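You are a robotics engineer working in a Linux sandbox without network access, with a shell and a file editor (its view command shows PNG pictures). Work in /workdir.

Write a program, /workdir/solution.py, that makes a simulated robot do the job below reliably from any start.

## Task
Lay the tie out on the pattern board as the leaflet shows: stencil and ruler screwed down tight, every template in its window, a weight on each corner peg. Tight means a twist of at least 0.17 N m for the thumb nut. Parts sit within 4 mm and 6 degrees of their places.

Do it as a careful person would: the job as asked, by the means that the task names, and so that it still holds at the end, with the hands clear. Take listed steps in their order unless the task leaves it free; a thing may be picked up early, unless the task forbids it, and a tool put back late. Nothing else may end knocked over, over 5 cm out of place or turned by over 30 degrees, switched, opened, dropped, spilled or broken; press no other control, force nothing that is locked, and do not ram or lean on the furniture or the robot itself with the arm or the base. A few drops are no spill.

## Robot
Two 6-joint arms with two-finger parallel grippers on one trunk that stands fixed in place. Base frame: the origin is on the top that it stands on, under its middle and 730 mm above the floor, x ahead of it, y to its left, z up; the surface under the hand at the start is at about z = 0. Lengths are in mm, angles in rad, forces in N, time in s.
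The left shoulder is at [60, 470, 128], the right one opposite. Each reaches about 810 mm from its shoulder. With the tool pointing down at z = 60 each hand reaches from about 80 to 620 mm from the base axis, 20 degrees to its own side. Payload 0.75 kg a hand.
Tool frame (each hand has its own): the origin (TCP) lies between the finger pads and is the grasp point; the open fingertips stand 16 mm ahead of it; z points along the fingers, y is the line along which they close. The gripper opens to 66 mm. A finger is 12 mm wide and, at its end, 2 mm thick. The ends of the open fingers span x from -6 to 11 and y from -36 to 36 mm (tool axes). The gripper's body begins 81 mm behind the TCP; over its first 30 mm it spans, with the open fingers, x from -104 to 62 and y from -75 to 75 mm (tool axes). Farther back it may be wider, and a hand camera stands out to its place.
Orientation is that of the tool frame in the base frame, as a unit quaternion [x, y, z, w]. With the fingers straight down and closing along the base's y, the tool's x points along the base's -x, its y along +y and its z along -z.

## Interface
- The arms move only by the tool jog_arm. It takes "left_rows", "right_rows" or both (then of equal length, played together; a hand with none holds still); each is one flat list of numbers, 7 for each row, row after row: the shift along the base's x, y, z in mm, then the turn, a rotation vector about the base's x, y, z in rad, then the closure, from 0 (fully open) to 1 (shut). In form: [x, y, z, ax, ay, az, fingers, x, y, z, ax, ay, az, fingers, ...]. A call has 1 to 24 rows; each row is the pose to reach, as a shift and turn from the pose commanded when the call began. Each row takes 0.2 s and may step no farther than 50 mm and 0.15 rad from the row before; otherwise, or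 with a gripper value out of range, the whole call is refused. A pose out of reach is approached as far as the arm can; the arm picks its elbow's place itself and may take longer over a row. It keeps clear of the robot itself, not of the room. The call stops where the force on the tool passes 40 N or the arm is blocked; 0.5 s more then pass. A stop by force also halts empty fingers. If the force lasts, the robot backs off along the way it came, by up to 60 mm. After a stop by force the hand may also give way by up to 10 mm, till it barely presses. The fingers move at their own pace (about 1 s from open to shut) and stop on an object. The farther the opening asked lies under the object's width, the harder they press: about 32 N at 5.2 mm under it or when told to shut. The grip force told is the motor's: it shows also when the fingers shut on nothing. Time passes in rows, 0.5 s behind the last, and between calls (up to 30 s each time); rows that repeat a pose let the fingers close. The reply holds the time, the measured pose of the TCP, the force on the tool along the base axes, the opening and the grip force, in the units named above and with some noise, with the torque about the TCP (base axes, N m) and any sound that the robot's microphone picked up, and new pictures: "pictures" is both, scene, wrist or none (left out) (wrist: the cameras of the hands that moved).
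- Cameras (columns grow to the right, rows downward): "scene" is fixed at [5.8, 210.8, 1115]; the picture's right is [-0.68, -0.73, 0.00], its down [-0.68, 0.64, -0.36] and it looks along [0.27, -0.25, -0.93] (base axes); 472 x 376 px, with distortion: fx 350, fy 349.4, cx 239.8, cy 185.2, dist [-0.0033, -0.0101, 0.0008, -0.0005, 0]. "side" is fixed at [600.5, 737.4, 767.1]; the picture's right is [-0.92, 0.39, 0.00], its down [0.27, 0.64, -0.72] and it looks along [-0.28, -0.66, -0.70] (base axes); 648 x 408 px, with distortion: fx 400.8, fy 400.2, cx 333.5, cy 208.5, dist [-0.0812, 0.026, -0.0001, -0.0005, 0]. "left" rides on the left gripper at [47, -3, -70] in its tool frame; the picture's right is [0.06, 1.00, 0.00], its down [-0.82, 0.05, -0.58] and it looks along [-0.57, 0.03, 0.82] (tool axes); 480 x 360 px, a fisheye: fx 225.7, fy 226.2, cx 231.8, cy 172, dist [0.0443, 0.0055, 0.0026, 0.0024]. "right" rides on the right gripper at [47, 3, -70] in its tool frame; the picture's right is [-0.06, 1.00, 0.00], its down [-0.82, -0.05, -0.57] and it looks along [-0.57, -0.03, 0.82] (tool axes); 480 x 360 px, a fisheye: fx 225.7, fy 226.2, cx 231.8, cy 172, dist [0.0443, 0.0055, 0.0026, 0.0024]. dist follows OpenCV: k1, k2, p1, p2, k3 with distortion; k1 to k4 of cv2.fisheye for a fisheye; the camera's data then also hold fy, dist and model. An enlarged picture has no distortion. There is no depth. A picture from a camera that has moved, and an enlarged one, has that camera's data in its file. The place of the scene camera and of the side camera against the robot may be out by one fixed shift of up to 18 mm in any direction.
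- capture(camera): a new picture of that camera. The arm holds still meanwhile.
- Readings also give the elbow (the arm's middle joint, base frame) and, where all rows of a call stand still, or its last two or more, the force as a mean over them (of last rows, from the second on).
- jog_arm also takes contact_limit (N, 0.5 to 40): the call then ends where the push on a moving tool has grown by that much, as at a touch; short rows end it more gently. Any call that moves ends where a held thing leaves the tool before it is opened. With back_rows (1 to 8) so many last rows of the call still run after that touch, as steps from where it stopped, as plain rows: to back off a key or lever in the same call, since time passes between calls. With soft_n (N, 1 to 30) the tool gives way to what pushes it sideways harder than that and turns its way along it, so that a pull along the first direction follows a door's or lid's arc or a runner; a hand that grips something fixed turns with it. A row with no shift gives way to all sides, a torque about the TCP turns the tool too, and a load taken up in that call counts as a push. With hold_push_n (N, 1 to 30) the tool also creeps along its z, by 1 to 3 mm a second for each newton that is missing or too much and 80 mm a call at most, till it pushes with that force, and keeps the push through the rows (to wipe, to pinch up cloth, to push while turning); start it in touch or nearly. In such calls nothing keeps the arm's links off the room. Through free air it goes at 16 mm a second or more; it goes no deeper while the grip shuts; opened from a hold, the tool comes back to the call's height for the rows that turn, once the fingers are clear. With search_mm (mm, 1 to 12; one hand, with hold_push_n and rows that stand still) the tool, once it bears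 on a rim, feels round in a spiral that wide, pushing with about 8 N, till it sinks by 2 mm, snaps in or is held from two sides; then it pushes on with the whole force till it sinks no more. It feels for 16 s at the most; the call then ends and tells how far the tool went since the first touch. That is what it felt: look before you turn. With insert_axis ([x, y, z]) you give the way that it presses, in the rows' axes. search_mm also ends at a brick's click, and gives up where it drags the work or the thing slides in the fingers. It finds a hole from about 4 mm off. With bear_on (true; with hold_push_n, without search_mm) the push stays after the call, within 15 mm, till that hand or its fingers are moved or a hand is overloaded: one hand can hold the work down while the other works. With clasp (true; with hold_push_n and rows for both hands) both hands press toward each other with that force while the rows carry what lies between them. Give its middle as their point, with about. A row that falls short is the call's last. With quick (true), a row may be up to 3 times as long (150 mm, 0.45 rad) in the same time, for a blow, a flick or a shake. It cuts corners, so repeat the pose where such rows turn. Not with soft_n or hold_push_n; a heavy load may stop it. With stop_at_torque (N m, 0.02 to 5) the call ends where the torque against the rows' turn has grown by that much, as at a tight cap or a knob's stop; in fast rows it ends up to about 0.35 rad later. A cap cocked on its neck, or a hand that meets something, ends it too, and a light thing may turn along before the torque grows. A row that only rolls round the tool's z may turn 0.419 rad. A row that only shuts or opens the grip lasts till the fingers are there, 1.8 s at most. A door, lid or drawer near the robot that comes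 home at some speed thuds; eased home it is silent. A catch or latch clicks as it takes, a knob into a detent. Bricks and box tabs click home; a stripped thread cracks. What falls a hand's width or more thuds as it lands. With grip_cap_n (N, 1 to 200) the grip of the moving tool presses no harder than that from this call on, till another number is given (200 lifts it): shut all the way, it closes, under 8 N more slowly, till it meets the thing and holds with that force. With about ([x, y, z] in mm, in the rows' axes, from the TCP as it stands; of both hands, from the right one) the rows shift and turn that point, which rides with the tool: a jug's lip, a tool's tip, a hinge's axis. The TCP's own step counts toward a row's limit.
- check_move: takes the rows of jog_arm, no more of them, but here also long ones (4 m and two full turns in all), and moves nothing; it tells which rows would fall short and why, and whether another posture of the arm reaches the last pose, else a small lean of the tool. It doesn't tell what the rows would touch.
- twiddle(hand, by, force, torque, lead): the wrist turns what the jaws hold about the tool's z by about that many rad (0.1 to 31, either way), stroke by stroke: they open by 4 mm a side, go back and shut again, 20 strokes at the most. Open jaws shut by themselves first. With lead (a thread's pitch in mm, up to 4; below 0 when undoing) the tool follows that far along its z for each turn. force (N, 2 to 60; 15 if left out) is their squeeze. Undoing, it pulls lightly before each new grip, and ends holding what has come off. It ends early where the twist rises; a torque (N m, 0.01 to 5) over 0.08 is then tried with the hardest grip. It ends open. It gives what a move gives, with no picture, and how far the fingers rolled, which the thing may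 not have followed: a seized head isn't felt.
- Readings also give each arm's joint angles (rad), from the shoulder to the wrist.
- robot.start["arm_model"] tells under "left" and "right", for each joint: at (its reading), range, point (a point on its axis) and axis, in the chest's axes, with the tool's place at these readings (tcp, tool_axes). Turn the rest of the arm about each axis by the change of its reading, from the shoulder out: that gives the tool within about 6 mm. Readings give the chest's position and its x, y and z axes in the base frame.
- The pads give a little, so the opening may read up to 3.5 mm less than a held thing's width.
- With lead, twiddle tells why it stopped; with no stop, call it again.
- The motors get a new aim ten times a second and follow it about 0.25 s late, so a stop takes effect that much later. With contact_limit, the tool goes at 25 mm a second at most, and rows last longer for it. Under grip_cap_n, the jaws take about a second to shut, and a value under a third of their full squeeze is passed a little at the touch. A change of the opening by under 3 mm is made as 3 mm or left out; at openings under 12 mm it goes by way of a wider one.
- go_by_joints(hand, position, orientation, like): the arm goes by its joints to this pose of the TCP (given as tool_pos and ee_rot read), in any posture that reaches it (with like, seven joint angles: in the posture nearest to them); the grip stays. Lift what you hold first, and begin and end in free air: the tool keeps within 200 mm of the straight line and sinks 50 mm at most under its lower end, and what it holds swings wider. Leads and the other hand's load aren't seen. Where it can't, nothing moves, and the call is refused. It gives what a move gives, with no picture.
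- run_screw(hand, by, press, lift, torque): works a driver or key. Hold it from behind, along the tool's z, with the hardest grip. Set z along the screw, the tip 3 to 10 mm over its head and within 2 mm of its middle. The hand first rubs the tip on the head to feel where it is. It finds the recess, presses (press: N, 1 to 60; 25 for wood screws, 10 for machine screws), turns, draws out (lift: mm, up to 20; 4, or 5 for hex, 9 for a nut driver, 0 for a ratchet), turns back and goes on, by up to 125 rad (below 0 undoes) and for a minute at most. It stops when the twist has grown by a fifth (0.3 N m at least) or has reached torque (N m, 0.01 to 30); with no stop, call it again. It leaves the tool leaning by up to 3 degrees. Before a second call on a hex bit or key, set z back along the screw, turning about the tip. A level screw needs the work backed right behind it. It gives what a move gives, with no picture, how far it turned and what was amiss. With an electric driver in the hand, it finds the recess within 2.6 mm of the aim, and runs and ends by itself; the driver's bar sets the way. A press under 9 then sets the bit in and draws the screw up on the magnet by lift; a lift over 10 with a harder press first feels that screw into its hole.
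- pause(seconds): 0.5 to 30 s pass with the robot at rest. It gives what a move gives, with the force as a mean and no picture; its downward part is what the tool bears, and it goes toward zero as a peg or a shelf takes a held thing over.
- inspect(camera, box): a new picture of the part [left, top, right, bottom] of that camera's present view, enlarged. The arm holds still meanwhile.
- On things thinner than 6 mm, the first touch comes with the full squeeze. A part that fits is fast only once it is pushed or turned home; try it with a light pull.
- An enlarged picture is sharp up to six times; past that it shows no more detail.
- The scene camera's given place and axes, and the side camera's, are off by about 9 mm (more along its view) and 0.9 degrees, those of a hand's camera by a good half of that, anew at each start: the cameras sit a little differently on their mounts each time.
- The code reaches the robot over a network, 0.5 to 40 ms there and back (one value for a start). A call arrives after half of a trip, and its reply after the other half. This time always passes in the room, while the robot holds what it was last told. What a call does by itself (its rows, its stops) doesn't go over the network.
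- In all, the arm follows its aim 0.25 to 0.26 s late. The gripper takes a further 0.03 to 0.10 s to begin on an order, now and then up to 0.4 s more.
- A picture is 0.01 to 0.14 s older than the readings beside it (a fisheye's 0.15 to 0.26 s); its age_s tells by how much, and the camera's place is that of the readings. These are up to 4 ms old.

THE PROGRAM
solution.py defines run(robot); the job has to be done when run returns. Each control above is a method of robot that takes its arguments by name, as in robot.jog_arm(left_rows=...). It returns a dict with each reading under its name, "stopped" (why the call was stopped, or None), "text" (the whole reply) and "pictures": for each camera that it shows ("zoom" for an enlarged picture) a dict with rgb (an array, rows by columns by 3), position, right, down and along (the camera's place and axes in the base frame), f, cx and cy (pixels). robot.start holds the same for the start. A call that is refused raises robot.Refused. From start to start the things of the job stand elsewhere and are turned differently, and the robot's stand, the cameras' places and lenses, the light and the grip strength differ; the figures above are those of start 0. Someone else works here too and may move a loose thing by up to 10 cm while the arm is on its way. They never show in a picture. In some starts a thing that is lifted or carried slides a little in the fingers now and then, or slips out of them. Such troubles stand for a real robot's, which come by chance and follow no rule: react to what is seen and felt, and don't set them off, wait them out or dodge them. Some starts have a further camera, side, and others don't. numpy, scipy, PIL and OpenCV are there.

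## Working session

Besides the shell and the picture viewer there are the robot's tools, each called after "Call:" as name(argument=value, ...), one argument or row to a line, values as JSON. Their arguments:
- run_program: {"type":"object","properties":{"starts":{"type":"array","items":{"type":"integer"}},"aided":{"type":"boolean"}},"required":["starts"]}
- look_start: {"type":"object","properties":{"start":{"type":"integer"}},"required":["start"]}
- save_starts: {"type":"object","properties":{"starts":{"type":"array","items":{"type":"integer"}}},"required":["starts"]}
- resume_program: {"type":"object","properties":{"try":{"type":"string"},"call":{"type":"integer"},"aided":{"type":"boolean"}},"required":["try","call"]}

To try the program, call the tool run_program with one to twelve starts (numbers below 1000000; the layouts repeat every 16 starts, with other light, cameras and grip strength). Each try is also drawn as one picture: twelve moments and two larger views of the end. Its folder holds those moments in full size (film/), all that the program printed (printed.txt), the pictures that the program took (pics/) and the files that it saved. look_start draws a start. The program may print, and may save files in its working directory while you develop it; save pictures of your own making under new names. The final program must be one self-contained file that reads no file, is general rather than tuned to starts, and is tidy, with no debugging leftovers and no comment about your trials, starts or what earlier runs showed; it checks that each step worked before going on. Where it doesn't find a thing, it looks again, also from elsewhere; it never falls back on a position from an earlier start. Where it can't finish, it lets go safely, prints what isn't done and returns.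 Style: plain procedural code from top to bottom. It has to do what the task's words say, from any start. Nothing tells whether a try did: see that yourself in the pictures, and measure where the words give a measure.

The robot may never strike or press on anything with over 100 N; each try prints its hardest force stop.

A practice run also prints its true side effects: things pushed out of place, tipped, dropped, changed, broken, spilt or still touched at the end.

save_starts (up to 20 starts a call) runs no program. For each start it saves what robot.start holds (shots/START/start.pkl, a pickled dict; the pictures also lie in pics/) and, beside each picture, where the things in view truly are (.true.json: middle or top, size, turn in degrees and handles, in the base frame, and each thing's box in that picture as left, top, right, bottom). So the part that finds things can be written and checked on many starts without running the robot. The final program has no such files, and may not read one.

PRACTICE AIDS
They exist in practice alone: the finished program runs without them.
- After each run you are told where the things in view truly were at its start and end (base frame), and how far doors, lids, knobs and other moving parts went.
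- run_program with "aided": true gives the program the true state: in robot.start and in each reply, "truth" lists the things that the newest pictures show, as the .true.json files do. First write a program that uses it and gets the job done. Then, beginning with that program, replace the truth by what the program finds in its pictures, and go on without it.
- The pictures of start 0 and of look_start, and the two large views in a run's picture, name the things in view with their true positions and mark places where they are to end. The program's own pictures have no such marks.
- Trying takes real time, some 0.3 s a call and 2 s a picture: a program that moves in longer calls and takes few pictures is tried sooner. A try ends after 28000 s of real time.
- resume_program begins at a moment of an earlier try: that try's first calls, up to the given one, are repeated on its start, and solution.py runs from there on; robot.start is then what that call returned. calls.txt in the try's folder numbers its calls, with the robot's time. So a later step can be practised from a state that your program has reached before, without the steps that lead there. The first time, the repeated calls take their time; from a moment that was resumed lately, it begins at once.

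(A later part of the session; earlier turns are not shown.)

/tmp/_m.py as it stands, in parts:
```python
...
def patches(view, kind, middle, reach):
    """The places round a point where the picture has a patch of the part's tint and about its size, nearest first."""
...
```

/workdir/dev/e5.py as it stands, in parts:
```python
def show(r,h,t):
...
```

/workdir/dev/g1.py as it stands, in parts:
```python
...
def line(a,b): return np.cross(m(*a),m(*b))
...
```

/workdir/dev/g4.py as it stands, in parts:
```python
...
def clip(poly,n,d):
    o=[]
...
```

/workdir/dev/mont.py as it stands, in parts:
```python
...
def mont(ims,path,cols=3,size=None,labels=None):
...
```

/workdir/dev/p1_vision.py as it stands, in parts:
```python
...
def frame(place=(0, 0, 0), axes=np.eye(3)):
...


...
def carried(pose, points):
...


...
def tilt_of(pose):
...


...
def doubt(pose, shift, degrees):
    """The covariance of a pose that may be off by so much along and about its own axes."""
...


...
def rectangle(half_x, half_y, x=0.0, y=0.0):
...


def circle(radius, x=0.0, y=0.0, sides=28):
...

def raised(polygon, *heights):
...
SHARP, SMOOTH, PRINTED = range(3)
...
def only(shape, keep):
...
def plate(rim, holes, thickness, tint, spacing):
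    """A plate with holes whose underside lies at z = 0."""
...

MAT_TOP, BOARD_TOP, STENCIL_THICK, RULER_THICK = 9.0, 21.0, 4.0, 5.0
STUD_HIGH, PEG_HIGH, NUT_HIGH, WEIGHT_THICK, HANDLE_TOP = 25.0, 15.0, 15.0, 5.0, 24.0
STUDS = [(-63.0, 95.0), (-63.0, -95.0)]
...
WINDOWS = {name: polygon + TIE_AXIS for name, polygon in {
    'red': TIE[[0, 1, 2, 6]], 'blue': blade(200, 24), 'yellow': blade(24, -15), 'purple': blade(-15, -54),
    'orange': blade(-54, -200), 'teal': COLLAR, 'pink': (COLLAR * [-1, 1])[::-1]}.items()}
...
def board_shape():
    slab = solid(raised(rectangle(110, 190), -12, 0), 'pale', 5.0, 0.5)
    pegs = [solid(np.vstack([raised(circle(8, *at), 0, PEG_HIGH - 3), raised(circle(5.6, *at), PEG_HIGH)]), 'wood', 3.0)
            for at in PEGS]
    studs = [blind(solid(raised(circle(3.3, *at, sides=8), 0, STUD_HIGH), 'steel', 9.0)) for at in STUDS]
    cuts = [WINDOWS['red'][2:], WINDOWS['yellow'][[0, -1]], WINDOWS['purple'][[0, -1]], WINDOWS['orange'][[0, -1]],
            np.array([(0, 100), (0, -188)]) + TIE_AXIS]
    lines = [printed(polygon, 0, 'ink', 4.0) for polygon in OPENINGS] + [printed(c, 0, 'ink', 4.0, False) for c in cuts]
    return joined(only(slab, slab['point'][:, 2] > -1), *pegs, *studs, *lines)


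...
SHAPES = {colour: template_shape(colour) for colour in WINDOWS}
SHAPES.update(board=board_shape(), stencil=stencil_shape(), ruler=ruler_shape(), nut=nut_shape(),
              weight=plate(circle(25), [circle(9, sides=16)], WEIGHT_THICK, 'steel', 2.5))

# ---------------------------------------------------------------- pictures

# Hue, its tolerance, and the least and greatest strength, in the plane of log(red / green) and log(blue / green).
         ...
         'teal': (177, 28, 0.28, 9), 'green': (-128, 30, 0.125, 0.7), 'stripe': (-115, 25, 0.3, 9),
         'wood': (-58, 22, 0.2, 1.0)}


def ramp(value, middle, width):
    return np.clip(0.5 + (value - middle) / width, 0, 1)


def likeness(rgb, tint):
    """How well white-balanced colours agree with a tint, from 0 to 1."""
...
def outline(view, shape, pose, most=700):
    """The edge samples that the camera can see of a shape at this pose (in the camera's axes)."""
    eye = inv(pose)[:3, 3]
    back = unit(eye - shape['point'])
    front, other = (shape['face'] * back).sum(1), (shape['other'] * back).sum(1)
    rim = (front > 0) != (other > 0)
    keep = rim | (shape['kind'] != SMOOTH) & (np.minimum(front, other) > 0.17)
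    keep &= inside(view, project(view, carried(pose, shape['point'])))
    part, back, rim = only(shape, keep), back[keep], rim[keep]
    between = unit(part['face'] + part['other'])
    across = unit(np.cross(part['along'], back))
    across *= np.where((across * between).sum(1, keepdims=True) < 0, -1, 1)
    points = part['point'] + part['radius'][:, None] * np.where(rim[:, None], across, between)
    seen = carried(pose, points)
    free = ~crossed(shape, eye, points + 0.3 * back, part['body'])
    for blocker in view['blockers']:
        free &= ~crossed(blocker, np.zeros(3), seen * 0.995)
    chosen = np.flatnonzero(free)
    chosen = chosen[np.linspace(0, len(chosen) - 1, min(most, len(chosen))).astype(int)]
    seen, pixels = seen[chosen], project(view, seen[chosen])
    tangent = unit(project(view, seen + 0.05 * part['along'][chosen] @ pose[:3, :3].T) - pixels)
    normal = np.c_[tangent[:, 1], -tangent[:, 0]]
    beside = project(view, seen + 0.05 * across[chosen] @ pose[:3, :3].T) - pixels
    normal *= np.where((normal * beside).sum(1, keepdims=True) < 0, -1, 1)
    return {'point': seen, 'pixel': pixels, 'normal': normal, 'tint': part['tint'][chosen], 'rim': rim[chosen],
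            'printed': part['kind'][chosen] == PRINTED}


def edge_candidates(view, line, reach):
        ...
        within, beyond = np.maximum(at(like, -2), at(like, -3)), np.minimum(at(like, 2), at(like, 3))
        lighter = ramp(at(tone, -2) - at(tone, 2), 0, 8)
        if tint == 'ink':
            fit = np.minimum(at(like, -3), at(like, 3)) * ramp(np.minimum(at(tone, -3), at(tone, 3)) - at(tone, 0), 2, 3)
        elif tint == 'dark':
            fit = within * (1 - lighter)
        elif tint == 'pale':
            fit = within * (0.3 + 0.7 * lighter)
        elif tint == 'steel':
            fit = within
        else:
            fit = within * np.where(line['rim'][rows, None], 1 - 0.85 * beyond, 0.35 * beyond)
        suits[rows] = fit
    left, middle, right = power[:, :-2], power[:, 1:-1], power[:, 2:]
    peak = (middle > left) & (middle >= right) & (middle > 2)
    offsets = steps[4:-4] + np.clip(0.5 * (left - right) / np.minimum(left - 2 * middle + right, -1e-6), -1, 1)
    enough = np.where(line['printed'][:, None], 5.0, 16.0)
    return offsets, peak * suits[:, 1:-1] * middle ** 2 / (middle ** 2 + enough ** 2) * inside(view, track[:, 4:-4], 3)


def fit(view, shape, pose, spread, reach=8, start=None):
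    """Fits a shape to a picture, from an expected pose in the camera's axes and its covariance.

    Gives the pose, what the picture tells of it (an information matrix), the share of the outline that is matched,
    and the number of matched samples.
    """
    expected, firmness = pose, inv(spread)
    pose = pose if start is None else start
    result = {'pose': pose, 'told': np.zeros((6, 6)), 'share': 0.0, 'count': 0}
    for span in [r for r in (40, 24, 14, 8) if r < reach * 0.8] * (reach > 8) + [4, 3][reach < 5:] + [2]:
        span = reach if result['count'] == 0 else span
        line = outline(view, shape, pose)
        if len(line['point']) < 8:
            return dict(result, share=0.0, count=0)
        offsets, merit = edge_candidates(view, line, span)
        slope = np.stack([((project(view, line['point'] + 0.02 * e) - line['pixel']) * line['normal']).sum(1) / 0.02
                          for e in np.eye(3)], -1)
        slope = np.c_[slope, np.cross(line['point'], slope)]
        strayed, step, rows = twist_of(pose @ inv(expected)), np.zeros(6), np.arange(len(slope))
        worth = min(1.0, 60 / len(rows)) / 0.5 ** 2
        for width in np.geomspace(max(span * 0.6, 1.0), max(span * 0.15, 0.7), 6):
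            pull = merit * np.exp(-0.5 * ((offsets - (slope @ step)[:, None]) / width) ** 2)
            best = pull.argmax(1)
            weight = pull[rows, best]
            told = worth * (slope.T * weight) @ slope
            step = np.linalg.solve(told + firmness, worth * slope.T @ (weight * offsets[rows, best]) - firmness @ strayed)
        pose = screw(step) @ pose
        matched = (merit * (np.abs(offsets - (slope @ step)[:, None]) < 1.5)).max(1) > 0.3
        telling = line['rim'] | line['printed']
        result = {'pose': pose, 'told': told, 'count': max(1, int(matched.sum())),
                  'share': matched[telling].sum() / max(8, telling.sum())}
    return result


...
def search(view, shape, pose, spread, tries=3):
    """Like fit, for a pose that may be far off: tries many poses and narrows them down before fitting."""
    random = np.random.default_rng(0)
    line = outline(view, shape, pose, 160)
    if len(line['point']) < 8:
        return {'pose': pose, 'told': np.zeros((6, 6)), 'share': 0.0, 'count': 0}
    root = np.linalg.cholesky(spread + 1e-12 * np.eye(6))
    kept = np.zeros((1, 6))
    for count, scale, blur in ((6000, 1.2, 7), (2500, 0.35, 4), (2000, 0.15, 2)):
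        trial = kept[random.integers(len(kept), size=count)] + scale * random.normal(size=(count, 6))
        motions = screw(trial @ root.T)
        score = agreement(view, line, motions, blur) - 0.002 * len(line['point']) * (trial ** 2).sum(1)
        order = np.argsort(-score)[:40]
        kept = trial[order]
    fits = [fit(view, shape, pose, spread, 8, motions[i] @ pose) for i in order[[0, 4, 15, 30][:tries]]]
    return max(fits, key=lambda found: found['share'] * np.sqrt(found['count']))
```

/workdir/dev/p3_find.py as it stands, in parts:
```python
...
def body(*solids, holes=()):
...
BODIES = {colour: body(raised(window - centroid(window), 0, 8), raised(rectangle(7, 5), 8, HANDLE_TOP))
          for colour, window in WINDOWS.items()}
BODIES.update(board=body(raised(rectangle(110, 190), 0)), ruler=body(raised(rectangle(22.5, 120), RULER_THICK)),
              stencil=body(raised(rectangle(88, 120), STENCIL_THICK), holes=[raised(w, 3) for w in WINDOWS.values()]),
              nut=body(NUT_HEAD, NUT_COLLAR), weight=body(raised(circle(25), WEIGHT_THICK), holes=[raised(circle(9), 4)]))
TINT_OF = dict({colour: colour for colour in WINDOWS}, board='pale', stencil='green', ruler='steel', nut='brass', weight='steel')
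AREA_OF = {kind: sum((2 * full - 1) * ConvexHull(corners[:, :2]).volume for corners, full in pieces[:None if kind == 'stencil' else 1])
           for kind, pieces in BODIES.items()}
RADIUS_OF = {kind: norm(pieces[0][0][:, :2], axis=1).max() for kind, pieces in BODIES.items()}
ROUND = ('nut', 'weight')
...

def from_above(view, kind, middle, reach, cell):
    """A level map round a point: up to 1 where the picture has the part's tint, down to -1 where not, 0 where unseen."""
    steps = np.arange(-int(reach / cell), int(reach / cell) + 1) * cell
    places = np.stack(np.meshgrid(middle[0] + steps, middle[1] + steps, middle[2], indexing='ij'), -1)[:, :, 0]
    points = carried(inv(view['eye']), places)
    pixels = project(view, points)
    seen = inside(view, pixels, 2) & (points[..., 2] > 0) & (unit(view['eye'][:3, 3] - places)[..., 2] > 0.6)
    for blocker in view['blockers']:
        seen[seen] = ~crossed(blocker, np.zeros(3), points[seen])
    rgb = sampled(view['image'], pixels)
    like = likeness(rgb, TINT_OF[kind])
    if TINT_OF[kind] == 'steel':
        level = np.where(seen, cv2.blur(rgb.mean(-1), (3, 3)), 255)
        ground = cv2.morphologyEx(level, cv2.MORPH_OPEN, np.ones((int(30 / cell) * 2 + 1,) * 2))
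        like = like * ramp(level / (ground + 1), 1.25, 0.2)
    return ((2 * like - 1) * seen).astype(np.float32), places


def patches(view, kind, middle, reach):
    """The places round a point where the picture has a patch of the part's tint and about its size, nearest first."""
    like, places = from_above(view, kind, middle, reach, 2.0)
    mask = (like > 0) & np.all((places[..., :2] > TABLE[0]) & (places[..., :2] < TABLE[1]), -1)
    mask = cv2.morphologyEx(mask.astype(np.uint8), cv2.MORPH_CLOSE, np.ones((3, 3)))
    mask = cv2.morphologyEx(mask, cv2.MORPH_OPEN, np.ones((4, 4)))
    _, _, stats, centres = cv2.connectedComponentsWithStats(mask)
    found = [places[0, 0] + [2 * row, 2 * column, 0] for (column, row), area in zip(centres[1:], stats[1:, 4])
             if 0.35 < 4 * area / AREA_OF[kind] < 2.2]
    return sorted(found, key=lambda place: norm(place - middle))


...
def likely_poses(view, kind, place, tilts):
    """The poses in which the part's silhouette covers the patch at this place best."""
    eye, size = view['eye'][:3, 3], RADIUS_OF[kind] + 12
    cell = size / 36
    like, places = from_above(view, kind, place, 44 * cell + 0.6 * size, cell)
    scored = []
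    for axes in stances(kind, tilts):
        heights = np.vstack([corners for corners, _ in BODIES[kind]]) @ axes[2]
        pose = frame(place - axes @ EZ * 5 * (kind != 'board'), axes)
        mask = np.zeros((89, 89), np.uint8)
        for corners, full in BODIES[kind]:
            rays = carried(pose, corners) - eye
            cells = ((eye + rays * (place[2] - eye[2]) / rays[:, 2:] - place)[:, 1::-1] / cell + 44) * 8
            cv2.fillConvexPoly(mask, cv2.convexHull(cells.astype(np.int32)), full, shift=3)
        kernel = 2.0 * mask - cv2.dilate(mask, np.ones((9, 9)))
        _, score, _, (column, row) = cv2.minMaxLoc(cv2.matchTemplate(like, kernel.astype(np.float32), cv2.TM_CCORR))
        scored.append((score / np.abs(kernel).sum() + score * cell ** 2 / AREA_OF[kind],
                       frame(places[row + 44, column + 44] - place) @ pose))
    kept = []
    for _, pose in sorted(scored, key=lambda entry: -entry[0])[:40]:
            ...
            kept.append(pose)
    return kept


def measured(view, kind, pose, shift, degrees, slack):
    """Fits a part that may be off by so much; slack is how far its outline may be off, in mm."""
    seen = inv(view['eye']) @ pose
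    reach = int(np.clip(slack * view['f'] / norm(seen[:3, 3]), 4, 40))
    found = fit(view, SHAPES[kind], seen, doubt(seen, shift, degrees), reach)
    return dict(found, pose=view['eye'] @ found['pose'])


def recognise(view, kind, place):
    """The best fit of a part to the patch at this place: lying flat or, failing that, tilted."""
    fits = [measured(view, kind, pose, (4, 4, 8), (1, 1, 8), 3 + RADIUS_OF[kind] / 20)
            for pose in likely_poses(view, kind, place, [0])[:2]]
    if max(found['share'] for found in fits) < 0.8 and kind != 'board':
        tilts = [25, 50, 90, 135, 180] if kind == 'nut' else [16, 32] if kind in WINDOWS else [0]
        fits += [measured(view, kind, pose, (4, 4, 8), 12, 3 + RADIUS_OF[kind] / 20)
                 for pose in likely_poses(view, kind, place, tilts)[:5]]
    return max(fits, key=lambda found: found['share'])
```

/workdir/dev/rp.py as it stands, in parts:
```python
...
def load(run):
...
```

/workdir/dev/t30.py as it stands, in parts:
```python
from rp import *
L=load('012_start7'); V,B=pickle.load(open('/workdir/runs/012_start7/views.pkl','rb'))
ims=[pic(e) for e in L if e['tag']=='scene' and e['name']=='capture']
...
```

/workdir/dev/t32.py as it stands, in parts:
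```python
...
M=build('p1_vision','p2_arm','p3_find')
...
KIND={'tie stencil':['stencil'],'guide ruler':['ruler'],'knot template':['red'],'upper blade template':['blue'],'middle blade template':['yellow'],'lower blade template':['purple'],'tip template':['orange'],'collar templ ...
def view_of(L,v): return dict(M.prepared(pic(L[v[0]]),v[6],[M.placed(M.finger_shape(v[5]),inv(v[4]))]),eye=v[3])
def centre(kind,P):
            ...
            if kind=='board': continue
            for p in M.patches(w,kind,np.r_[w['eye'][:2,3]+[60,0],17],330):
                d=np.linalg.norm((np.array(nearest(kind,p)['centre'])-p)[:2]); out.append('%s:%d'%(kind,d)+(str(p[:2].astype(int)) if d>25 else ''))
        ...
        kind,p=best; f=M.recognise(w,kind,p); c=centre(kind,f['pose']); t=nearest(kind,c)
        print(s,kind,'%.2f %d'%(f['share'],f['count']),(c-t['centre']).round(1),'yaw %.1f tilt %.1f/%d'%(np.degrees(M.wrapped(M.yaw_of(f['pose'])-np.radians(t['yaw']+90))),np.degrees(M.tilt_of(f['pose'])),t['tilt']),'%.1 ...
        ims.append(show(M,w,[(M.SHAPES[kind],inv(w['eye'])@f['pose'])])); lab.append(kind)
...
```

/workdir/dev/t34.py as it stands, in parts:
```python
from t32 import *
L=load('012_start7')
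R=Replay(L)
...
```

View /workdir/v/a1.png

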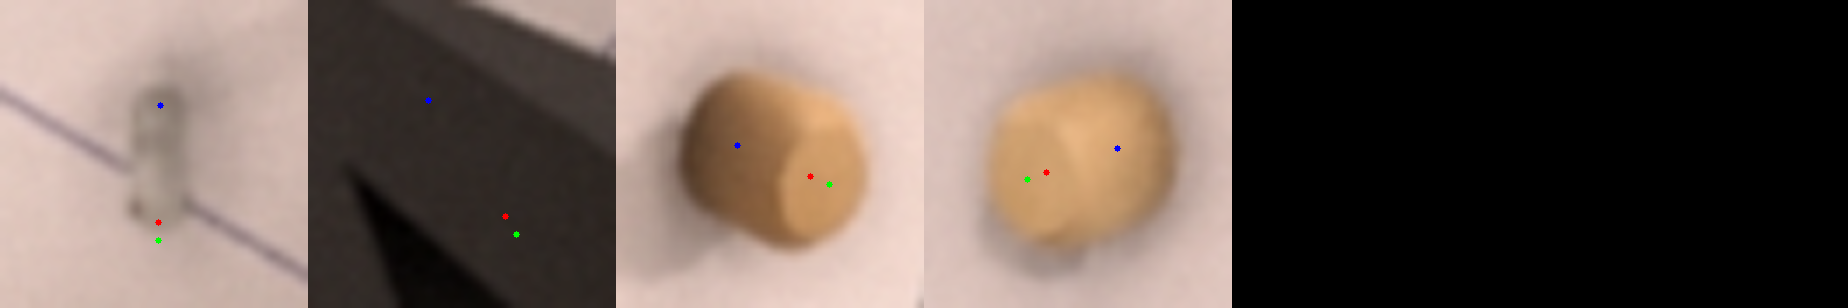

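```bash
cd /workdir && python3 - <<'EOF'
s=open('/workdir/dev/p1_vision.py').read()
def rep(a,b,n=1):
    global s
    assert s.count(a)>=1,a
    s=s.replace(a,b)
rep("9.0, 21.0, 4.0, 5.0","9.0, 24.0, 4.0, 5.0")
rep("25.0, 15.0, 15.0, 5.0, 24.0","22.0, 14.0, 15.0, 5.0, 24.0")
rep("rectangle(110, 190), -12, 0)","rectangle(110, 190), -15, 0)")
# share
rep("""            'printed': part['kind'][chosen] == PRINTED}""","""            'printed': part['kind'][chosen] == PRINTED, 'handle': (part['body'][chosen] == 1) & np.isin(part['tint'][chosen], list(WINDOWS))}""")
rep("""        elif tint == 'steel':
            fit = within
""","""        elif tint == 'steel':
            fit = np.maximum(within, beyond)
        elif tint == 'brass':
            fit = np.maximum(within, beyond) - 0.5 * np.minimum(within, beyond)
""")
rep("""        worth = min(1.0, 60 / len(rows)) / 0.5 ** 2
        for width in np.geomspace(max(span * 0.6, 1.0), max(span * 0.15, 0.7), 6):""",
"""        grain = max(1.0, 0.2 * view['f'] / norm(line['point'], axis=1).mean())
        worth = min(1.0, 60 / len(rows)) / (0.5 * grain) ** 2
        for width in np.geomspace(max(span * 0.6, grain), max(span * 0.15, 0.7 * grain), 6):""")
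rep("""< 1.5)).max(1) > 0.3
        telling = line['rim'] | line['printed']""","""< 1.5 * grain)).max(1) > 0.3
        telling = (line['rim'] | line['printed'] | np.isin(line['tint'], ('brass', 'steel'))) & ~line['handle']""")
rep("[4, 3][reach < 5:] + [2]","[5, 4][reach < 6:] + [3]")
open('/workdir/dev/p1_vision.py','w').write(s)
s=open('/workdir/dev/p3_find.py').read()
rep("""    like = likeness(rgb, TINT_OF[kind])
    if TINT_OF[kind] == 'steel':
        level = np.where(seen, cv2.blur(rgb.mean(-1), (3, 3)), 255)
        ground = cv2.morphologyEx(level, cv2.MORPH_OPEN, np.ones((int(30 / cell) * 2 + 1,) * 2))
        like = like * ramp(level / (ground + 1), 1.25, 0.2)
    return""","""    if kind == 'weight':
        like = rings(rgb, seen, cell)
    elif kind == 'ruler':
        green = np.log((rgb[..., 1] + 8) ** 2 / (rgb[..., 0] + 8) / (rgb[..., 2] + 8))
        stripe = (cv2.morphologyEx(green, cv2.MORPH_TOPHAT, disc(5 / cell)) > 0.13) & seen & (green > 0.16) & (rgb[..., 1] > rgb[..., 0])
        like = cv2.erode(cv2.dilate(stripe.astype(np.uint8), disc(16 / cell)), disc(9 / cell)) * 1.0
    else:
        like = likeness(rgb, TINT_OF.get(kind, kind))
    return""")
rep("""def from_above(""","""def disc(radius):
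    return cv2.getStructuringElement(cv2.MORPH_ELLIPSE, (2 * max(1, int(round(radius))) + 1,) * 2)


def rings(rgb, seen, cell):
    \"\"\"Marks where a level map has edges that run round like a weight's rim and hole.\"\"\"
    down, right = np.gradient(cv2.GaussianBlur(np.log(rgb[..., 1] + 20), (0, 0), 1.2 / cell))
    slope = (down + 1j * right) / cell
    way = seen * slope ** 2 / (np.abs(slope) ** 2 + 0.012 ** 2)
    steps = np.arange(-int(28 / cell), int(28 / cell) + 1) * cell
    out = steps[:, None] + 1j * steps + 1e-6
    band = np.exp(-(np.abs(out) - 25) ** 2 / 3) + np.exp(-(np.abs(out) - 9) ** 2 / 3)
    kernel = band / band.sum() * (out / np.abs(out)) ** 2
    score = sum(cv2.filter2D(part(way), -1, part(kernel)) for part in (np.real, np.imag))
    peaks = ((score > 0.45) & (score == cv2.dilate(score, disc(12 / cell)))).astype(np.uint8)
    return cv2.dilate(peaks, disc(25 / cell)) * 1.0 - cv2.dilate(peaks, disc(9 / cell))


def from_above(""")
rep("""TINT_OF = dict({colour: colour for colour in WINDOWS}, board='pale', stencil='green', ruler='steel', nut='brass', weight='steel')""","""TINT_OF = {'board': 'pale', 'stencil': 'green', 'nut': 'brass'}""")
rep("""        heights = np.vstack([corners for corners, _ in BODIES[kind]]) @ axes[2]
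""","")
rep("""    mask = cv2.morphologyEx(mask, cv2.MORPH_OPEN, np.ones((4, 4)))
""","""    mask = cv2.morphologyEx(mask, cv2.MORPH_OPEN, disc(2 + RADIUS_OF[kind] / 40))
""")
open('/workdir/dev/p3_find.py','w').write(s)
EOF
cd dev; sed -i 's/\[60,0\],17\]/[60,0],14]/; s/(17-w/(14-w/' t32.py;  python3 t32.py look 2 7 13 17; python3 t32.py zoom 2 7 13 17 | grep -v -E "red|blue|purple|orange|teal|pink"
```

```text
2 left [124. 258.] ruler:29[231  19] stencil:45[335 312] nut:1 nut:4 weight:1 weight:201[127 349] 0.4s
2 left [265. 260.] stencil:29[315 335] 0.5s
2 left [406. 261.]  0.5s
2 right [ 120. -252.] red:5 blue:5 yellow:10 purple:2 orange:9 pink:3 ruler:13 weight:2 weight:3 weight:4 weight:167[ 390 -334] 0.5s
2 right [ 256. -253.] red:7 blue:6 yellow:4 purple:3 orange:10 teal:15 pink:5 ruler:50[232 -60] weight:8 weight:11 weight:165[ 387 -329] weight:2 0.4s
2 right [ 398. -256.] red:5 blue:5 orange:9 teal:6 pink:4 weight:169[ 391 -332] 0.5s
7 left [125. 254.] ruler:1 stencil:53[382 358] nut:2 nut:5 weight:3 0.4s
7 left [264. 256.] ruler:32[235  71] stencil:50[375 362] weight:13 0.4s
7 left [404. 257.] stencil:42[427 407] 0.4s
7 right [ 123. -256.] red:8 blue:7 purple:8 orange:14 teal:8 pink:12 ruler:44[230  -4] weight:4 weight:4 weight:3 weight:158[ 382 -290] 0.4s
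7 right [ 264. -256.] red:6 blue:6 yellow:7 purple:5 orange:10 teal:7 pink:8 weight:10 weight:7 weight:9 0.5s
7 right [ 406. -257.] red:4 blue:4 orange:7 teal:6 pink:6 nut:672[ 346 -414] weight:165[ 389 -291] 0.4s
13 left [123. 254.] ruler:24 stencil:41[445 340] nut:4 nut:5 weight:3 weight:217[235 399] 0.4s
13 left [263. 255.] ruler:59[234  56] stencil:59[455 325] weight:8 0.4s
13 left [402. 256.] stencil:27[439 391] 0.4s
13 right [ 128. -255.] red:5 blue:5 purple:4 orange:0 teal:4 pink:13 ruler:20 weight:3 weight:3 weight:3 weight:168[ 384 -327] 0.4s
13 right [ 267. -257.] red:6 blue:5 yellow:9 purple:3 teal:4 pink:7 weight:12 0.4s
13 right [ 406. -255.] red:6 blue:4 orange:5 teal:4 pink:6 nut:614[ 347 -446] weight:233[ 454 -257] weight:172[ 388 -327] 0.4s
17 left [122. 256.] ruler:26[226  16] stencil:48[392 308] nut:4 nut:4 weight:4 0.4s
17 left [263. 254.] ruler:57[231  47] stencil:27[402 327] nut:2 weight:9 weight:200[234 375] 0.5s
17 left [404. 257.] stencil:32[438 339] 0.4s
17 right [ 128. -257.] red:11 purple:10 teal:9 pink:28[ 473 -346] ruler:19 weight:5 weight:5 weight:6 0.4s
17 right [ 270. -255.] red:17 blue:13 yellow:9 purple:7 teal:7 pink:14 weight:4 0.4s
17 right [ 410. -259.] red:9 blue:11 orange:5 teal:6 pink:11 weight:168[ 388 -428] 0.4s
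2 stencil 0.74 292 [-2.8  2.7 -3.1] yaw 0.8 tilt 0.2/0 0.2s
2 weight 0.75 92 [-0.6  2.5 -4.1] yaw -1.4 tilt 0.8/0 0.0s
2 nut 0.46 70 [-6.8  1.8  2.8] yaw -35.4 tilt 125.8/54 0.1s
2 nut 0.73 67 [-2.4  1.2 -0.1] yaw -58.9 tilt 1.2/0 0.1s
2 ruler 0.94 404 [-0.4  2.3 -3.4] yaw 0.2 tilt 0.1/0 0.1s
2 yellow 0.96 142 [ 1.5  3.3 -2.4] yaw 0.2 tilt 0.1/0 0.0s
2 weight 0.73 99 [ 0.6  3.1 -4.7] yaw -2.0 tilt 0.6/0 0.0s
2 weight 0.70 93 [ 1.2  2.9 -5.1] yaw -2.7 tilt 0.6/0 0.0s
2 weight 0.73 96 [ 1.3  3.2 -4.5] yaw 0.1 tilt 0.6/0 0.0s
7 stencil 0.80 302 [ 1.4 -4.8 -2.3] yaw -0.5 tilt 0.1/0 0.1s
7 weight 0.77 100 [ 0.7 -3.1 -4.4] yaw 3.0 tilt 1.6/0 0.0s
7 nut 0.76 70 [ 1.1 -1.6 -1.3] yaw -141.6 tilt 1.9/0 0.1s
7 nut 0.60 59 [  4.1  -1.2 -14.9] yaw -177.4 tilt 92.1/90 0.1s
7 ruler 0.94 389 [-0.4 -3.  -3. ] yaw -0.6 tilt 0.2/0 0.1s
7 yellow 0.82 99 [-6.6 -0.1 -7.9] yaw -1.9 tilt 1.8/20 0.0s
7 weight 0.76 91 [-2.6 -2.7 -5.3] yaw 1.6 tilt 0.3/0 0.0s
7 weight 0.75 92 [-4.5 -3.  -5.6] yaw -1.6 tilt 0.5/0 0.0s
7 weight 0.80 97 [-4.6 -2.8 -5.2] yaw -0.0 tilt 0.8/0 0.0s
13 tie stencil no patch
13 weight 0.76 94 [-3.4  2.1 -4.3] yaw -0.2 tilt 0.9/0 0.0s
13 nut 0.34 32 [ -5.3   4.5 -10.7] yaw -6.8 tilt 2.5/0 0.1s
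13 nut 0.73 64 [-2.6  2.  -3.3] yaw -29.6 tilt 2.4/0 0.1s
13 ruler 0.96 391 [-1.7  4.3 -3.6] yaw 0.7 tilt 0.1/0 0.1s
13 yellow 1.00 121 [ 2.9  2.6 -3.3] yaw -0.1 tilt 21.1/21 0.4s
13 weight 0.76 95 [ 0.1  1.8 -4.9] yaw 3.4 tilt 0.2/0 0.0s
13 weight 0.75 91 [ 1.5  1.5 -4.6] yaw -0.1 tilt 0.2/0 0.0s
13 weight 0.71 87 [ 1.5  1.8 -4.6] yaw 3.0 tilt 0.3/0 0.0s
17 stencil 0.75 282 [-5.3  0.  -3.9] yaw -0.4 tilt 0.4/0 0.2s
17 weight 0.75 91 [-5.1  0.6 -4. ] yaw 0.9 tilt 1.0/0 0.0s
17 thumb nut no patch
17 nut 0.73 72 [-6.1  0.1 -1.2] yaw 10.1 tilt 0.5/0 0.1s
17 ruler 0.94 377 [-5.4  0.1 -3.7] yaw -0.3 tilt 0.1/0 0.1s
17 yellow 1.00 121 [-9.2  0.8 -2.7] yaw -0.4 tilt 0.4/0 0.0s
17 weight 0.79 96 [-7.   0.5 -5.2] yaw 3.8 tilt 0.8/0 0.0s
17 weight 0.78 95 [-7.8  0.  -5.1] yaw 4.2 tilt 0.4/0 0.0s
17 weight 0.77 94 [-8.5  1.4 -5.6] yaw -0.1 tilt 0.4/0 0.0s
```

```bash
cd /workdir && python3 - <<'EOF'
import cv2,numpy as np
o=[]
for s in (2,7,13,17):
    im=cv2.imread('v/r%d.png'%s); o.append(im[:360])
cv2.imwrite('v/a1.png',np.vstack(o))
EOF
```

```text
(no output)
```

View /workdir/v/a1.png

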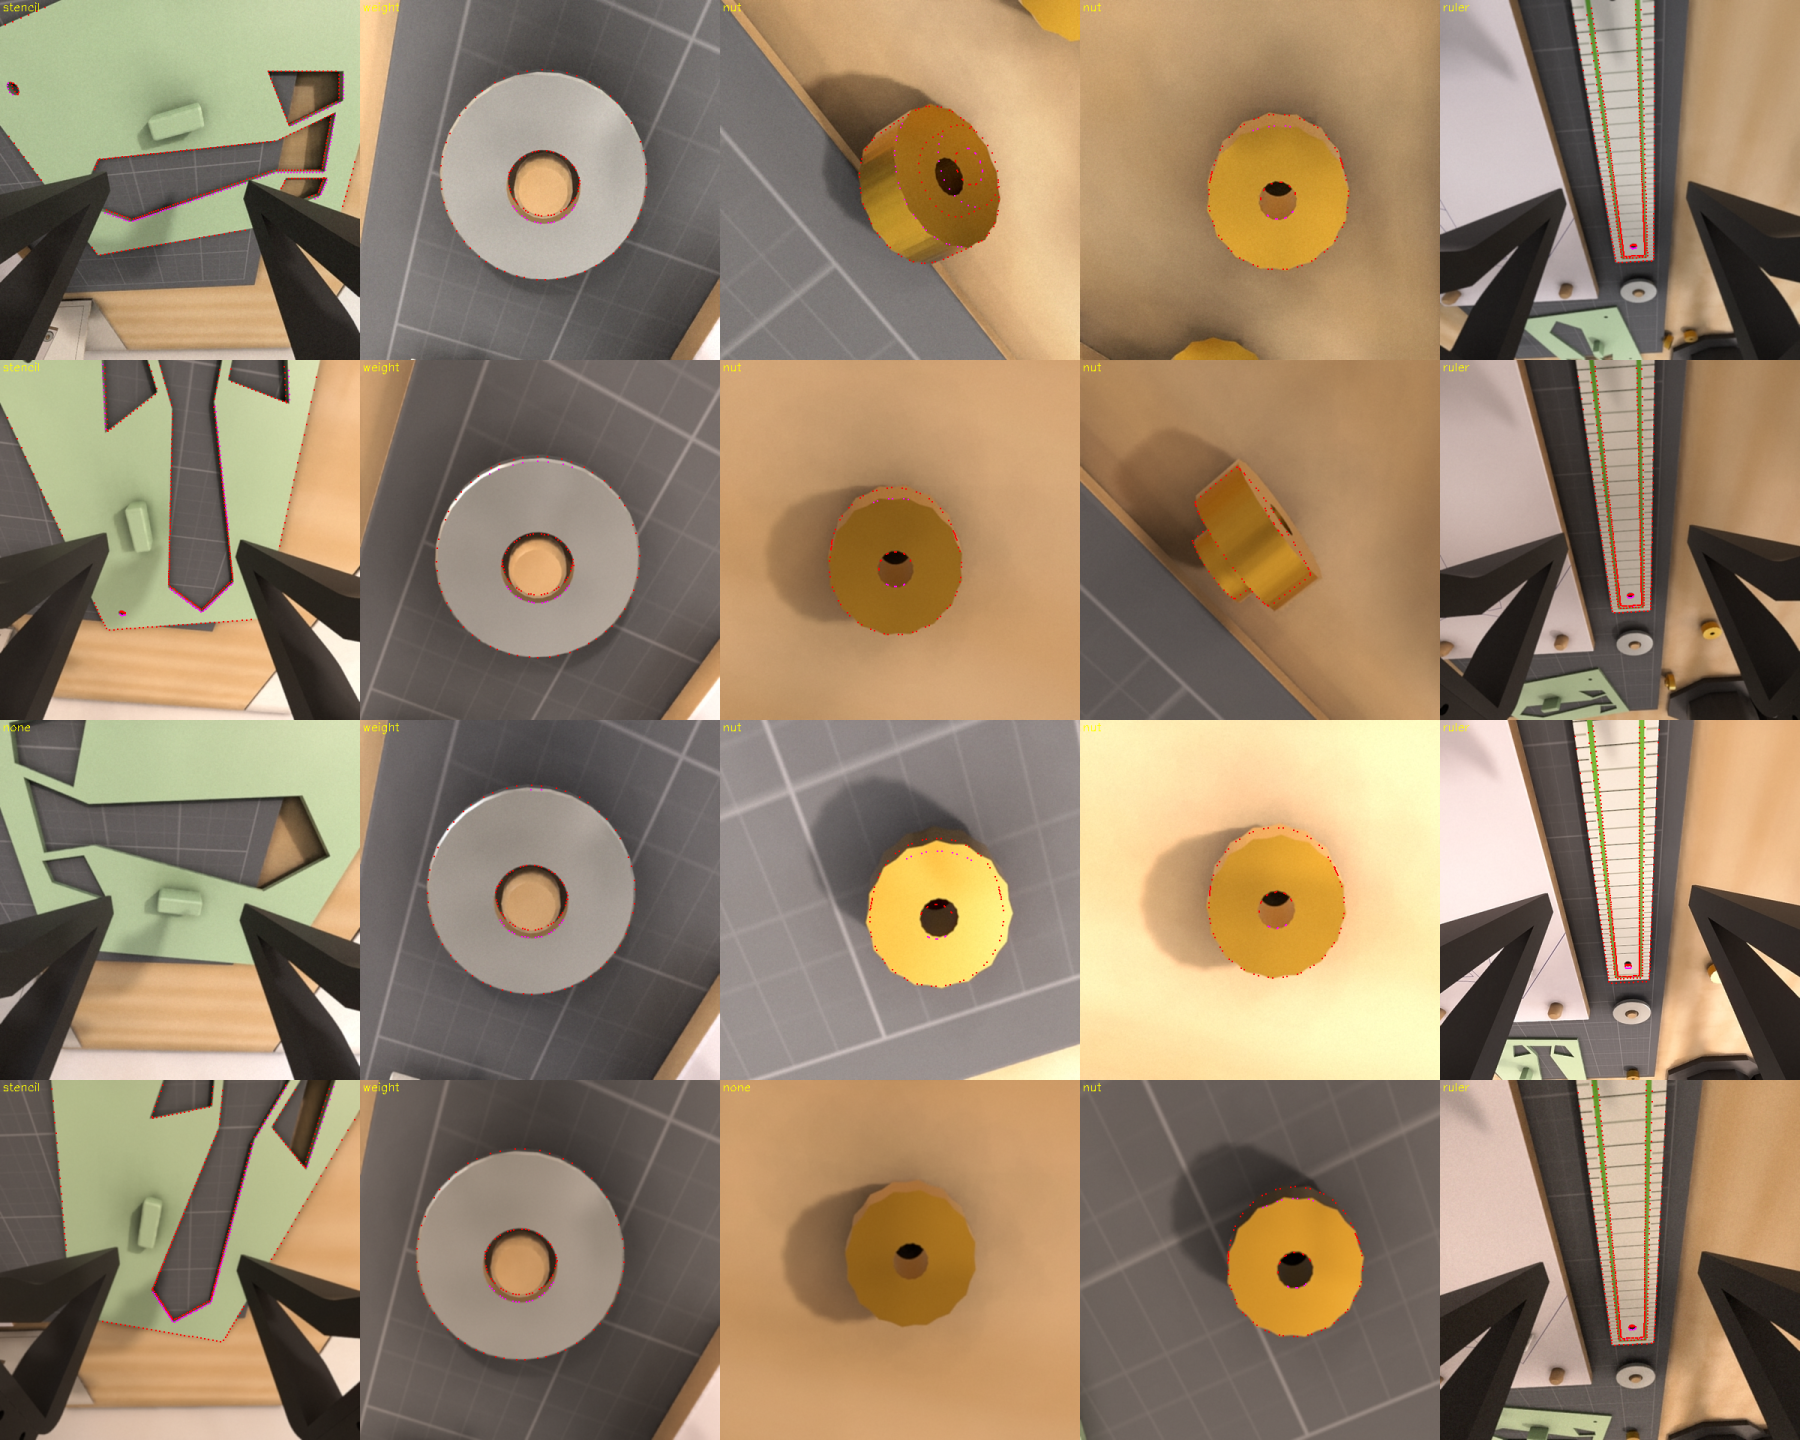

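```bash
cd /workdir && python3 - <<'EOF'
s=open('/workdir/dev/p1_vision.py').read()
def rep(a,b,n=1):
    global s
    assert s.count(a)>=1,a
    s=s.replace(a,b)
rep("""                  'share': matched[telling].sum() / max(8, telling.sum())}""","""                  'share': matched[telling].sum() / max(8, telling.sum()), 'merit': weight.mean()}""")
rep("""    result = {'pose': pose, 'told': np.zeros((6, 6)), 'share': 0.0, 'count': 0}""","""    result = dict(NO_FIT, pose=pose)""")
rep("""            return dict(result, share=0.0, count=0)""","""            return dict(NO_FIT, pose=pose)""")
rep("""        return {'pose': pose, 'told': np.zeros((6, 6)), 'share': 0.0, 'count': 0}""","""        return dict(NO_FIT, pose=pose)""")
rep("""def ramp(""","""NO_FIT = {'told': np.zeros((6, 6)), 'share': 0.0, 'count': 0, 'merit': 0.0}


def ramp(""")
rep("""'wood': (-58, 22, 0.2, 1.0)}

""","""'wood': (-58, 22, 0.2, 1.0)}""")
rep("plate(circle(25), [circle(9, sides=16)], WEIGHT_THICK","plate(circle(24.8), [circle(9, sides=16)], WEIGHT_THICK")
rep("""'steel', 2.5))
""","""'steel', 2.5))
SHAPES['fallen nut'] = SHAPES['nut']
SHAPES['nut'] = only(SHAPES['nut'], SHAPES['nut']['point'][:, 2] > NUT_HIGH - 0.1)
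""")
open('/workdir/dev/p1_vision.py','w').write(s)
s=open('/workdir/dev/p3_find.py').read()
rep("disc(2 + RADIUS_OF[kind] / 40)","disc(2)")
rep("0.35 < 4 * area / AREA_OF[kind] < 2.2","min(0.35 * AREA_OF[kind], 4000) < 4 * area < 2.2 * AREA_OF[kind]")
s=s[:s.index("def measured(")]+'''def measured(view, kind, pose, shift, degrees, slack):
    """Fits a part that may be off by so much along and about the base's axes; its outline by the slack, in mm."""
    back = inv(view['eye'])
    reach = int(np.clip(slack * view['f'] / norm((back @ pose)[:3, 3]), 4, 40))
    shape = SHAPES['fallen nut' if kind == 'nut' and tilt_of(pose) > 0.3 else kind]
    found = fit(view, shape, back @ pose, doubt(back @ frame(pose[:3, 3]), shift, degrees), reach)
    return dict(found, pose=view['eye'] @ found['pose'])


def lowest(kind, pose):
    return min(carried(pose, corners)[:, 2].min() for corners, full in BODIES[kind])


def recognise(view, kind, place):
    """The best fit of a part to the patch at this place, lying flat or tilted on what may be under it."""
    groups = [([0], 2)] + ([([50], 2), ([90], 2), ([135, 180], 2)] if kind == 'nut' else [([14, 30], 5)] * (kind in WINDOWS))
    fits = []
    for tilts, count in groups:
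        for pose in likely_poses(view, kind, place, tilts)[:count]:
            ray = pose[:3, 3] - view['eye'][:3, 3]
            for level in (place[2] - 14, place[2] - 5):
                lying = frame(ray * (level + 5 * (kind in ('ruler', 'weight')) - lowest(kind, pose)) / ray[2]) @ pose
                tilt = 12 if tilts[0] else 1 if kind in ROUND else 3
                found = measured(view, kind, lying, (4, 4, 0.7 if kind == 'nut' else 5), (tilt, tilt, 8), 3 + RADIUS_OF[kind] / 20)
                fits.append(dict(found, merit=found['merit'] * (1.0 if tilts[0] else 1.08)))
    return max(fits, key=lambda found: found['merit'])
'''
rep("""            cv2.fillConvexPoly""","""            cv2.fillConvexPoly""")
rep("body(raised(rectangle(22.5, 120), RULER_THICK))","body(raised(rectangle(22.5, 120), 0, RULER_THICK))")
rep("body(raised(rectangle(88, 120), STENCIL_THICK)","body(raised(rectangle(88, 120), 0, STENCIL_THICK)")
rep("weight=body(raised(circle(25), WEIGHT_THICK)","weight=body(raised(circle(25), 0, WEIGHT_THICK)")
open('/workdir/dev/p3_find.py','w').write(s)
EOF
cd dev; sed -i "s/'%.2f %d'%(f\['share'\],f\['count'\])/'%.2f %d %.2f'%(f['share'],f['count'],f['merit'])/; s/dict(M.prepared(pic(L\[v\[0\]\]),v\[6\],\[M.placed(M.finger_shape(v\[5\]),inv(v\[4\]))\]),eye=v\[3\])/dict(M.prepared(pic(L[v[0]]),v[6],[M.placed(M.finger_shape(v[5]),inv(v[4]))]),eye=M.frame((0,0,3))@v[3])/" t32.py; python3 t32.py zoom 2 7 13 17 | grep -v -E "red|purple|teal"; cat > t35.py <<'EOF'
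from t32 import *
L=load('012_start17'); V,B=pickle.load(open('/workdir/runs/012_start17/views.pkl','rb'))
v=[v for v in V if v[0]==192][0]; w=view_of(L,v)
like,pl=M.from_above(w,'nut',np.array([103,111,14.]),72,2.0); print((like>0).sum()*4,(like!=0).sum()*4,w['eye'])
EOF
python3 t35.py
```

```text
2 stencil 0.74 292 0.60 [-2.8  2.7 -0.1] yaw 0.8 tilt 0.2/0 0.1s
2 weight 0.77 94 0.64 [-0.7  2.7 -0.1] yaw -1.6 tilt 1.0/0 0.0s
2 nut 0.78 89 0.45 [-2.7  2.1  1.9] yaw -77.1 tilt 53.2/54 0.2s
2 nut 0.89 50 0.48 [-1.9  1.5  1.5] yaw -42.7 tilt 1.4/0 0.2s
2 ruler 0.95 406 0.90 [-0.4  2.5 -0.5] yaw -179.8 tilt 0.3/0 0.1s
2 blue 1.00 105 0.57 [1.1 2.9 0.4] yaw 0.3 tilt 0.6/0 0.5s
2 yellow 0.96 142 0.66 [1.5 3.3 0.6] yaw 0.1 tilt 0.1/0 0.5s
2 orange 0.99 135 0.62 [1.  3.5 1. ] yaw 0.6 tilt 0.2/0 0.5s
2 pink 1.00 103 0.60 [1.7 2.9 0.2] yaw 0.1 tilt 1.2/0 0.5s
2 weight 0.73 97 0.63 [ 0.4  2.8 -0.8] yaw -0.8 tilt 0.5/0 0.0s
2 weight 0.70 92 0.61 [ 1.   2.6 -1.1] yaw -1.8 tilt 0.6/0 0.0s
2 weight 0.71 96 0.63 [ 1.1  2.8 -0.4] yaw -1.3 tilt 0.5/0 0.0s
7 stencil 0.81 303 0.56 [ 1.4 -4.8  0.7] yaw -0.5 tilt 0.1/0 0.1s
7 weight 0.77 98 0.59 [ 0.6 -2.9 -0.8] yaw 3.0 tilt 0.7/0 0.0s
7 nut 0.94 51 0.52 [ 1.1 -1.4  1.3] yaw -140.6 tilt 1.6/0 0.2s
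7 nut 0.44 44 0.28 [-0.8 -4.9  8.2] yaw -146.8 tilt 88.9/90 0.2s
7 ruler 0.95 391 0.90 [-0.4 -2.7 -0.1] yaw 179.4 tilt 0.6/0 0.1s
7 blue 1.00 105 0.61 [-2.9 -5.6 -0.5] yaw -0.4 tilt 0.3/0 0.5s
7 yellow 0.97 117 0.61 [-6.3 -3.5 -1. ] yaw -1.8 tilt 20.9/20 0.5s
7 orange 1.00 129 0.59 [-4.9 -5.3 -0.2] yaw -0.9 tilt 0.7/0 0.5s
7 pink 0.95 110 0.63 [-3.3 -5.1 -0.1] yaw -0.9 tilt 0.8/0 0.5s
7 weight 0.80 97 0.63 [-2.6 -3.  -1.3] yaw 2.8 tilt 0.5/0 0.0s
7 weight 0.80 98 0.63 [-4.5 -3.1 -1.9] yaw -1.8 tilt 0.4/0 0.0s
7 weight 0.80 98 0.63 [-4.8 -2.9 -1. ] yaw 0.5 tilt 1.1/0 0.0s
13 stencil 0.94 369 0.62 [-5.6  3.4  1.3] yaw 0.7 tilt 0.2/0 0.1s
13 weight 0.74 92 0.62 [-3.5  2.4 -0.4] yaw -0.3 tilt 1.0/0 0.0s
13 nut 0.69 43 0.40 [-6.1  1.2  1.1] yaw -3.1 tilt 1.8/0 0.2s
13 nut 1.00 60 0.57 [-3.   2.   0.5] yaw -34.4 tilt 0.9/0 0.2s
13 ruler 0.96 391 0.95 [-1.7  4.5 -0.6] yaw -179.3 tilt 0.2/0 0.1s
13 blue 0.95 119 0.58 [ 1.7  3.6 -0.1] yaw 0.6 tilt 1.0/0 0.5s
13 yellow 1.00 121 0.65 [ 2.9  2.7 -0.4] yaw -0.1 tilt 20.1/21 0.5s
13 orange 0.99 128 0.64 [3.  2.8 0.3] yaw 0.8 tilt 0.5/0 0.5s
13 pink 1.00 98 0.72 [1.9 3.8 0.1] yaw 1.2 tilt 0.7/0 0.5s
13 weight 0.77 96 0.59 [ 0.1  1.8 -1.5] yaw 2.4 tilt 0.2/0 0.0s
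13 weight 0.80 98 0.57 [ 1.6  1.4 -1.3] yaw -0.6 tilt 0.4/0 0.0s
13 weight 0.75 92 0.58 [ 1.6  1.6 -0.8] yaw 2.8 tilt 0.3/0 0.0s
17 stencil 0.75 282 0.52 [-5.3  0.  -0.9] yaw -0.4 tilt 0.4/0 0.1s
17 weight 0.75 92 0.62 [-5.1  0.8 -0.2] yaw 1.7 tilt 1.0/0 0.0s
17 thumb nut no patch
17 nut 0.91 53 0.70 [-6.1  0.5  0.8] yaw 18.0 tilt 1.1/0 0.2s
17 ruler 0.95 378 0.91 [-5.4  0.2 -0.7] yaw 179.7 tilt 0.1/0 0.1s
17 blue 0.95 125 0.50 [-7.1 -0.6  0.6] yaw 0.7 tilt 19.9/20 0.4s
17 yellow 1.00 121 0.77 [-9.2  0.8  0.3] yaw -0.4 tilt 0.5/0 0.4s
17 orange 1.00 129 0.68 [-8.1 -1.3  1.1] yaw -0.4 tilt 0.7/0 0.4s
17 pink 1.00 112 0.65 [-7.9 -0.9  0.7] yaw -0.6 tilt 0.6/0 0.4s
17 weight 0.79 96 0.64 [-7.   0.3 -1.2] yaw 3.5 tilt 0.5/0 0.0s
17 weight 0.80 98 0.65 [-8.  -0.2 -1. ] yaw 3.8 tilt 0.7/0 0.0s
17 weight 0.79 96 0.65 [-8.5  1.1 -1.6] yaw -1.1 tilt 0.2/0 0.0s
492 4728 [[ -0.18   0.8    0.58  56.12]
 [  0.98   0.14   0.1   99.09]
 [ -0.     0.58  -0.81 192.49]
 [  0.     0.     0.     1.  ]]
```

```bash
cd /workdir/dev && cat > t35.py <<'EOF'
from t32 import *
L=load('012_start17'); V,B=pickle.load(open('/workdir/runs/012_start17/views.pkl','rb'))
v=[v for v in V if v[0]==192][0]; w=view_of(L,v)
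ray=w['eye'][:3,2]; mid=w['eye'][:3,3]+ray*(14-w['eye'][2,3])/ray[2]; print(mid,M.patches(w,'nut',mid,72))
like,pl=M.from_above(w,'nut',mid,72,2.0); print((like>0).sum()*4,(like!=0).sum()*4)
L=load('012_start7'); V,B=pickle.load(open('/workdir/runs/012_start7/views.pkl','rb'))
v=[v for v in V if v[0]==255][0]; w=view_of(L,v)
p=M.patches(w,'nut',np.array([170,353,14.]),50)[0]
ims=[]
old=M.measured
def m(*a):
    f=old(*a)
    if M.tilt_of(a[2])>1.3 and M.tilt_of(a[2])<1.8:
        print(f['share'],f['merit'],centre('nut',f['pose']),np.degrees(M.tilt_of(f['pose'])))
        ims.append(show(M,w,[(M.SHAPES['fallen nut'],inv(w['eye'])@f['pose']),(M.SHAPES['fallen nut'],inv(w['eye'])@a[2])],2)[200:760,230:730])
    return f
M.measured=m
M.recognise(w,'nut',p); mont(ims,'/workdir/v/a1.png',4)
EOF
python3 t35.py
```

```text
[182.91 121.39  14.  ] []
12 1964
0.3333333333333333 0.18438416559651133 [171.17 348.62  12.52] 92.82993685112517
0.42424242424242425 0.27548544684299087 [169.12 348.15  20.37] 88.64152674523221
0.36 0.1994583173994404 [172.57 350.51  10.81] 93.98342731768633
0.2 0.10844596240588666 [170.89 350.19  20.79] 94.41506599334743
```

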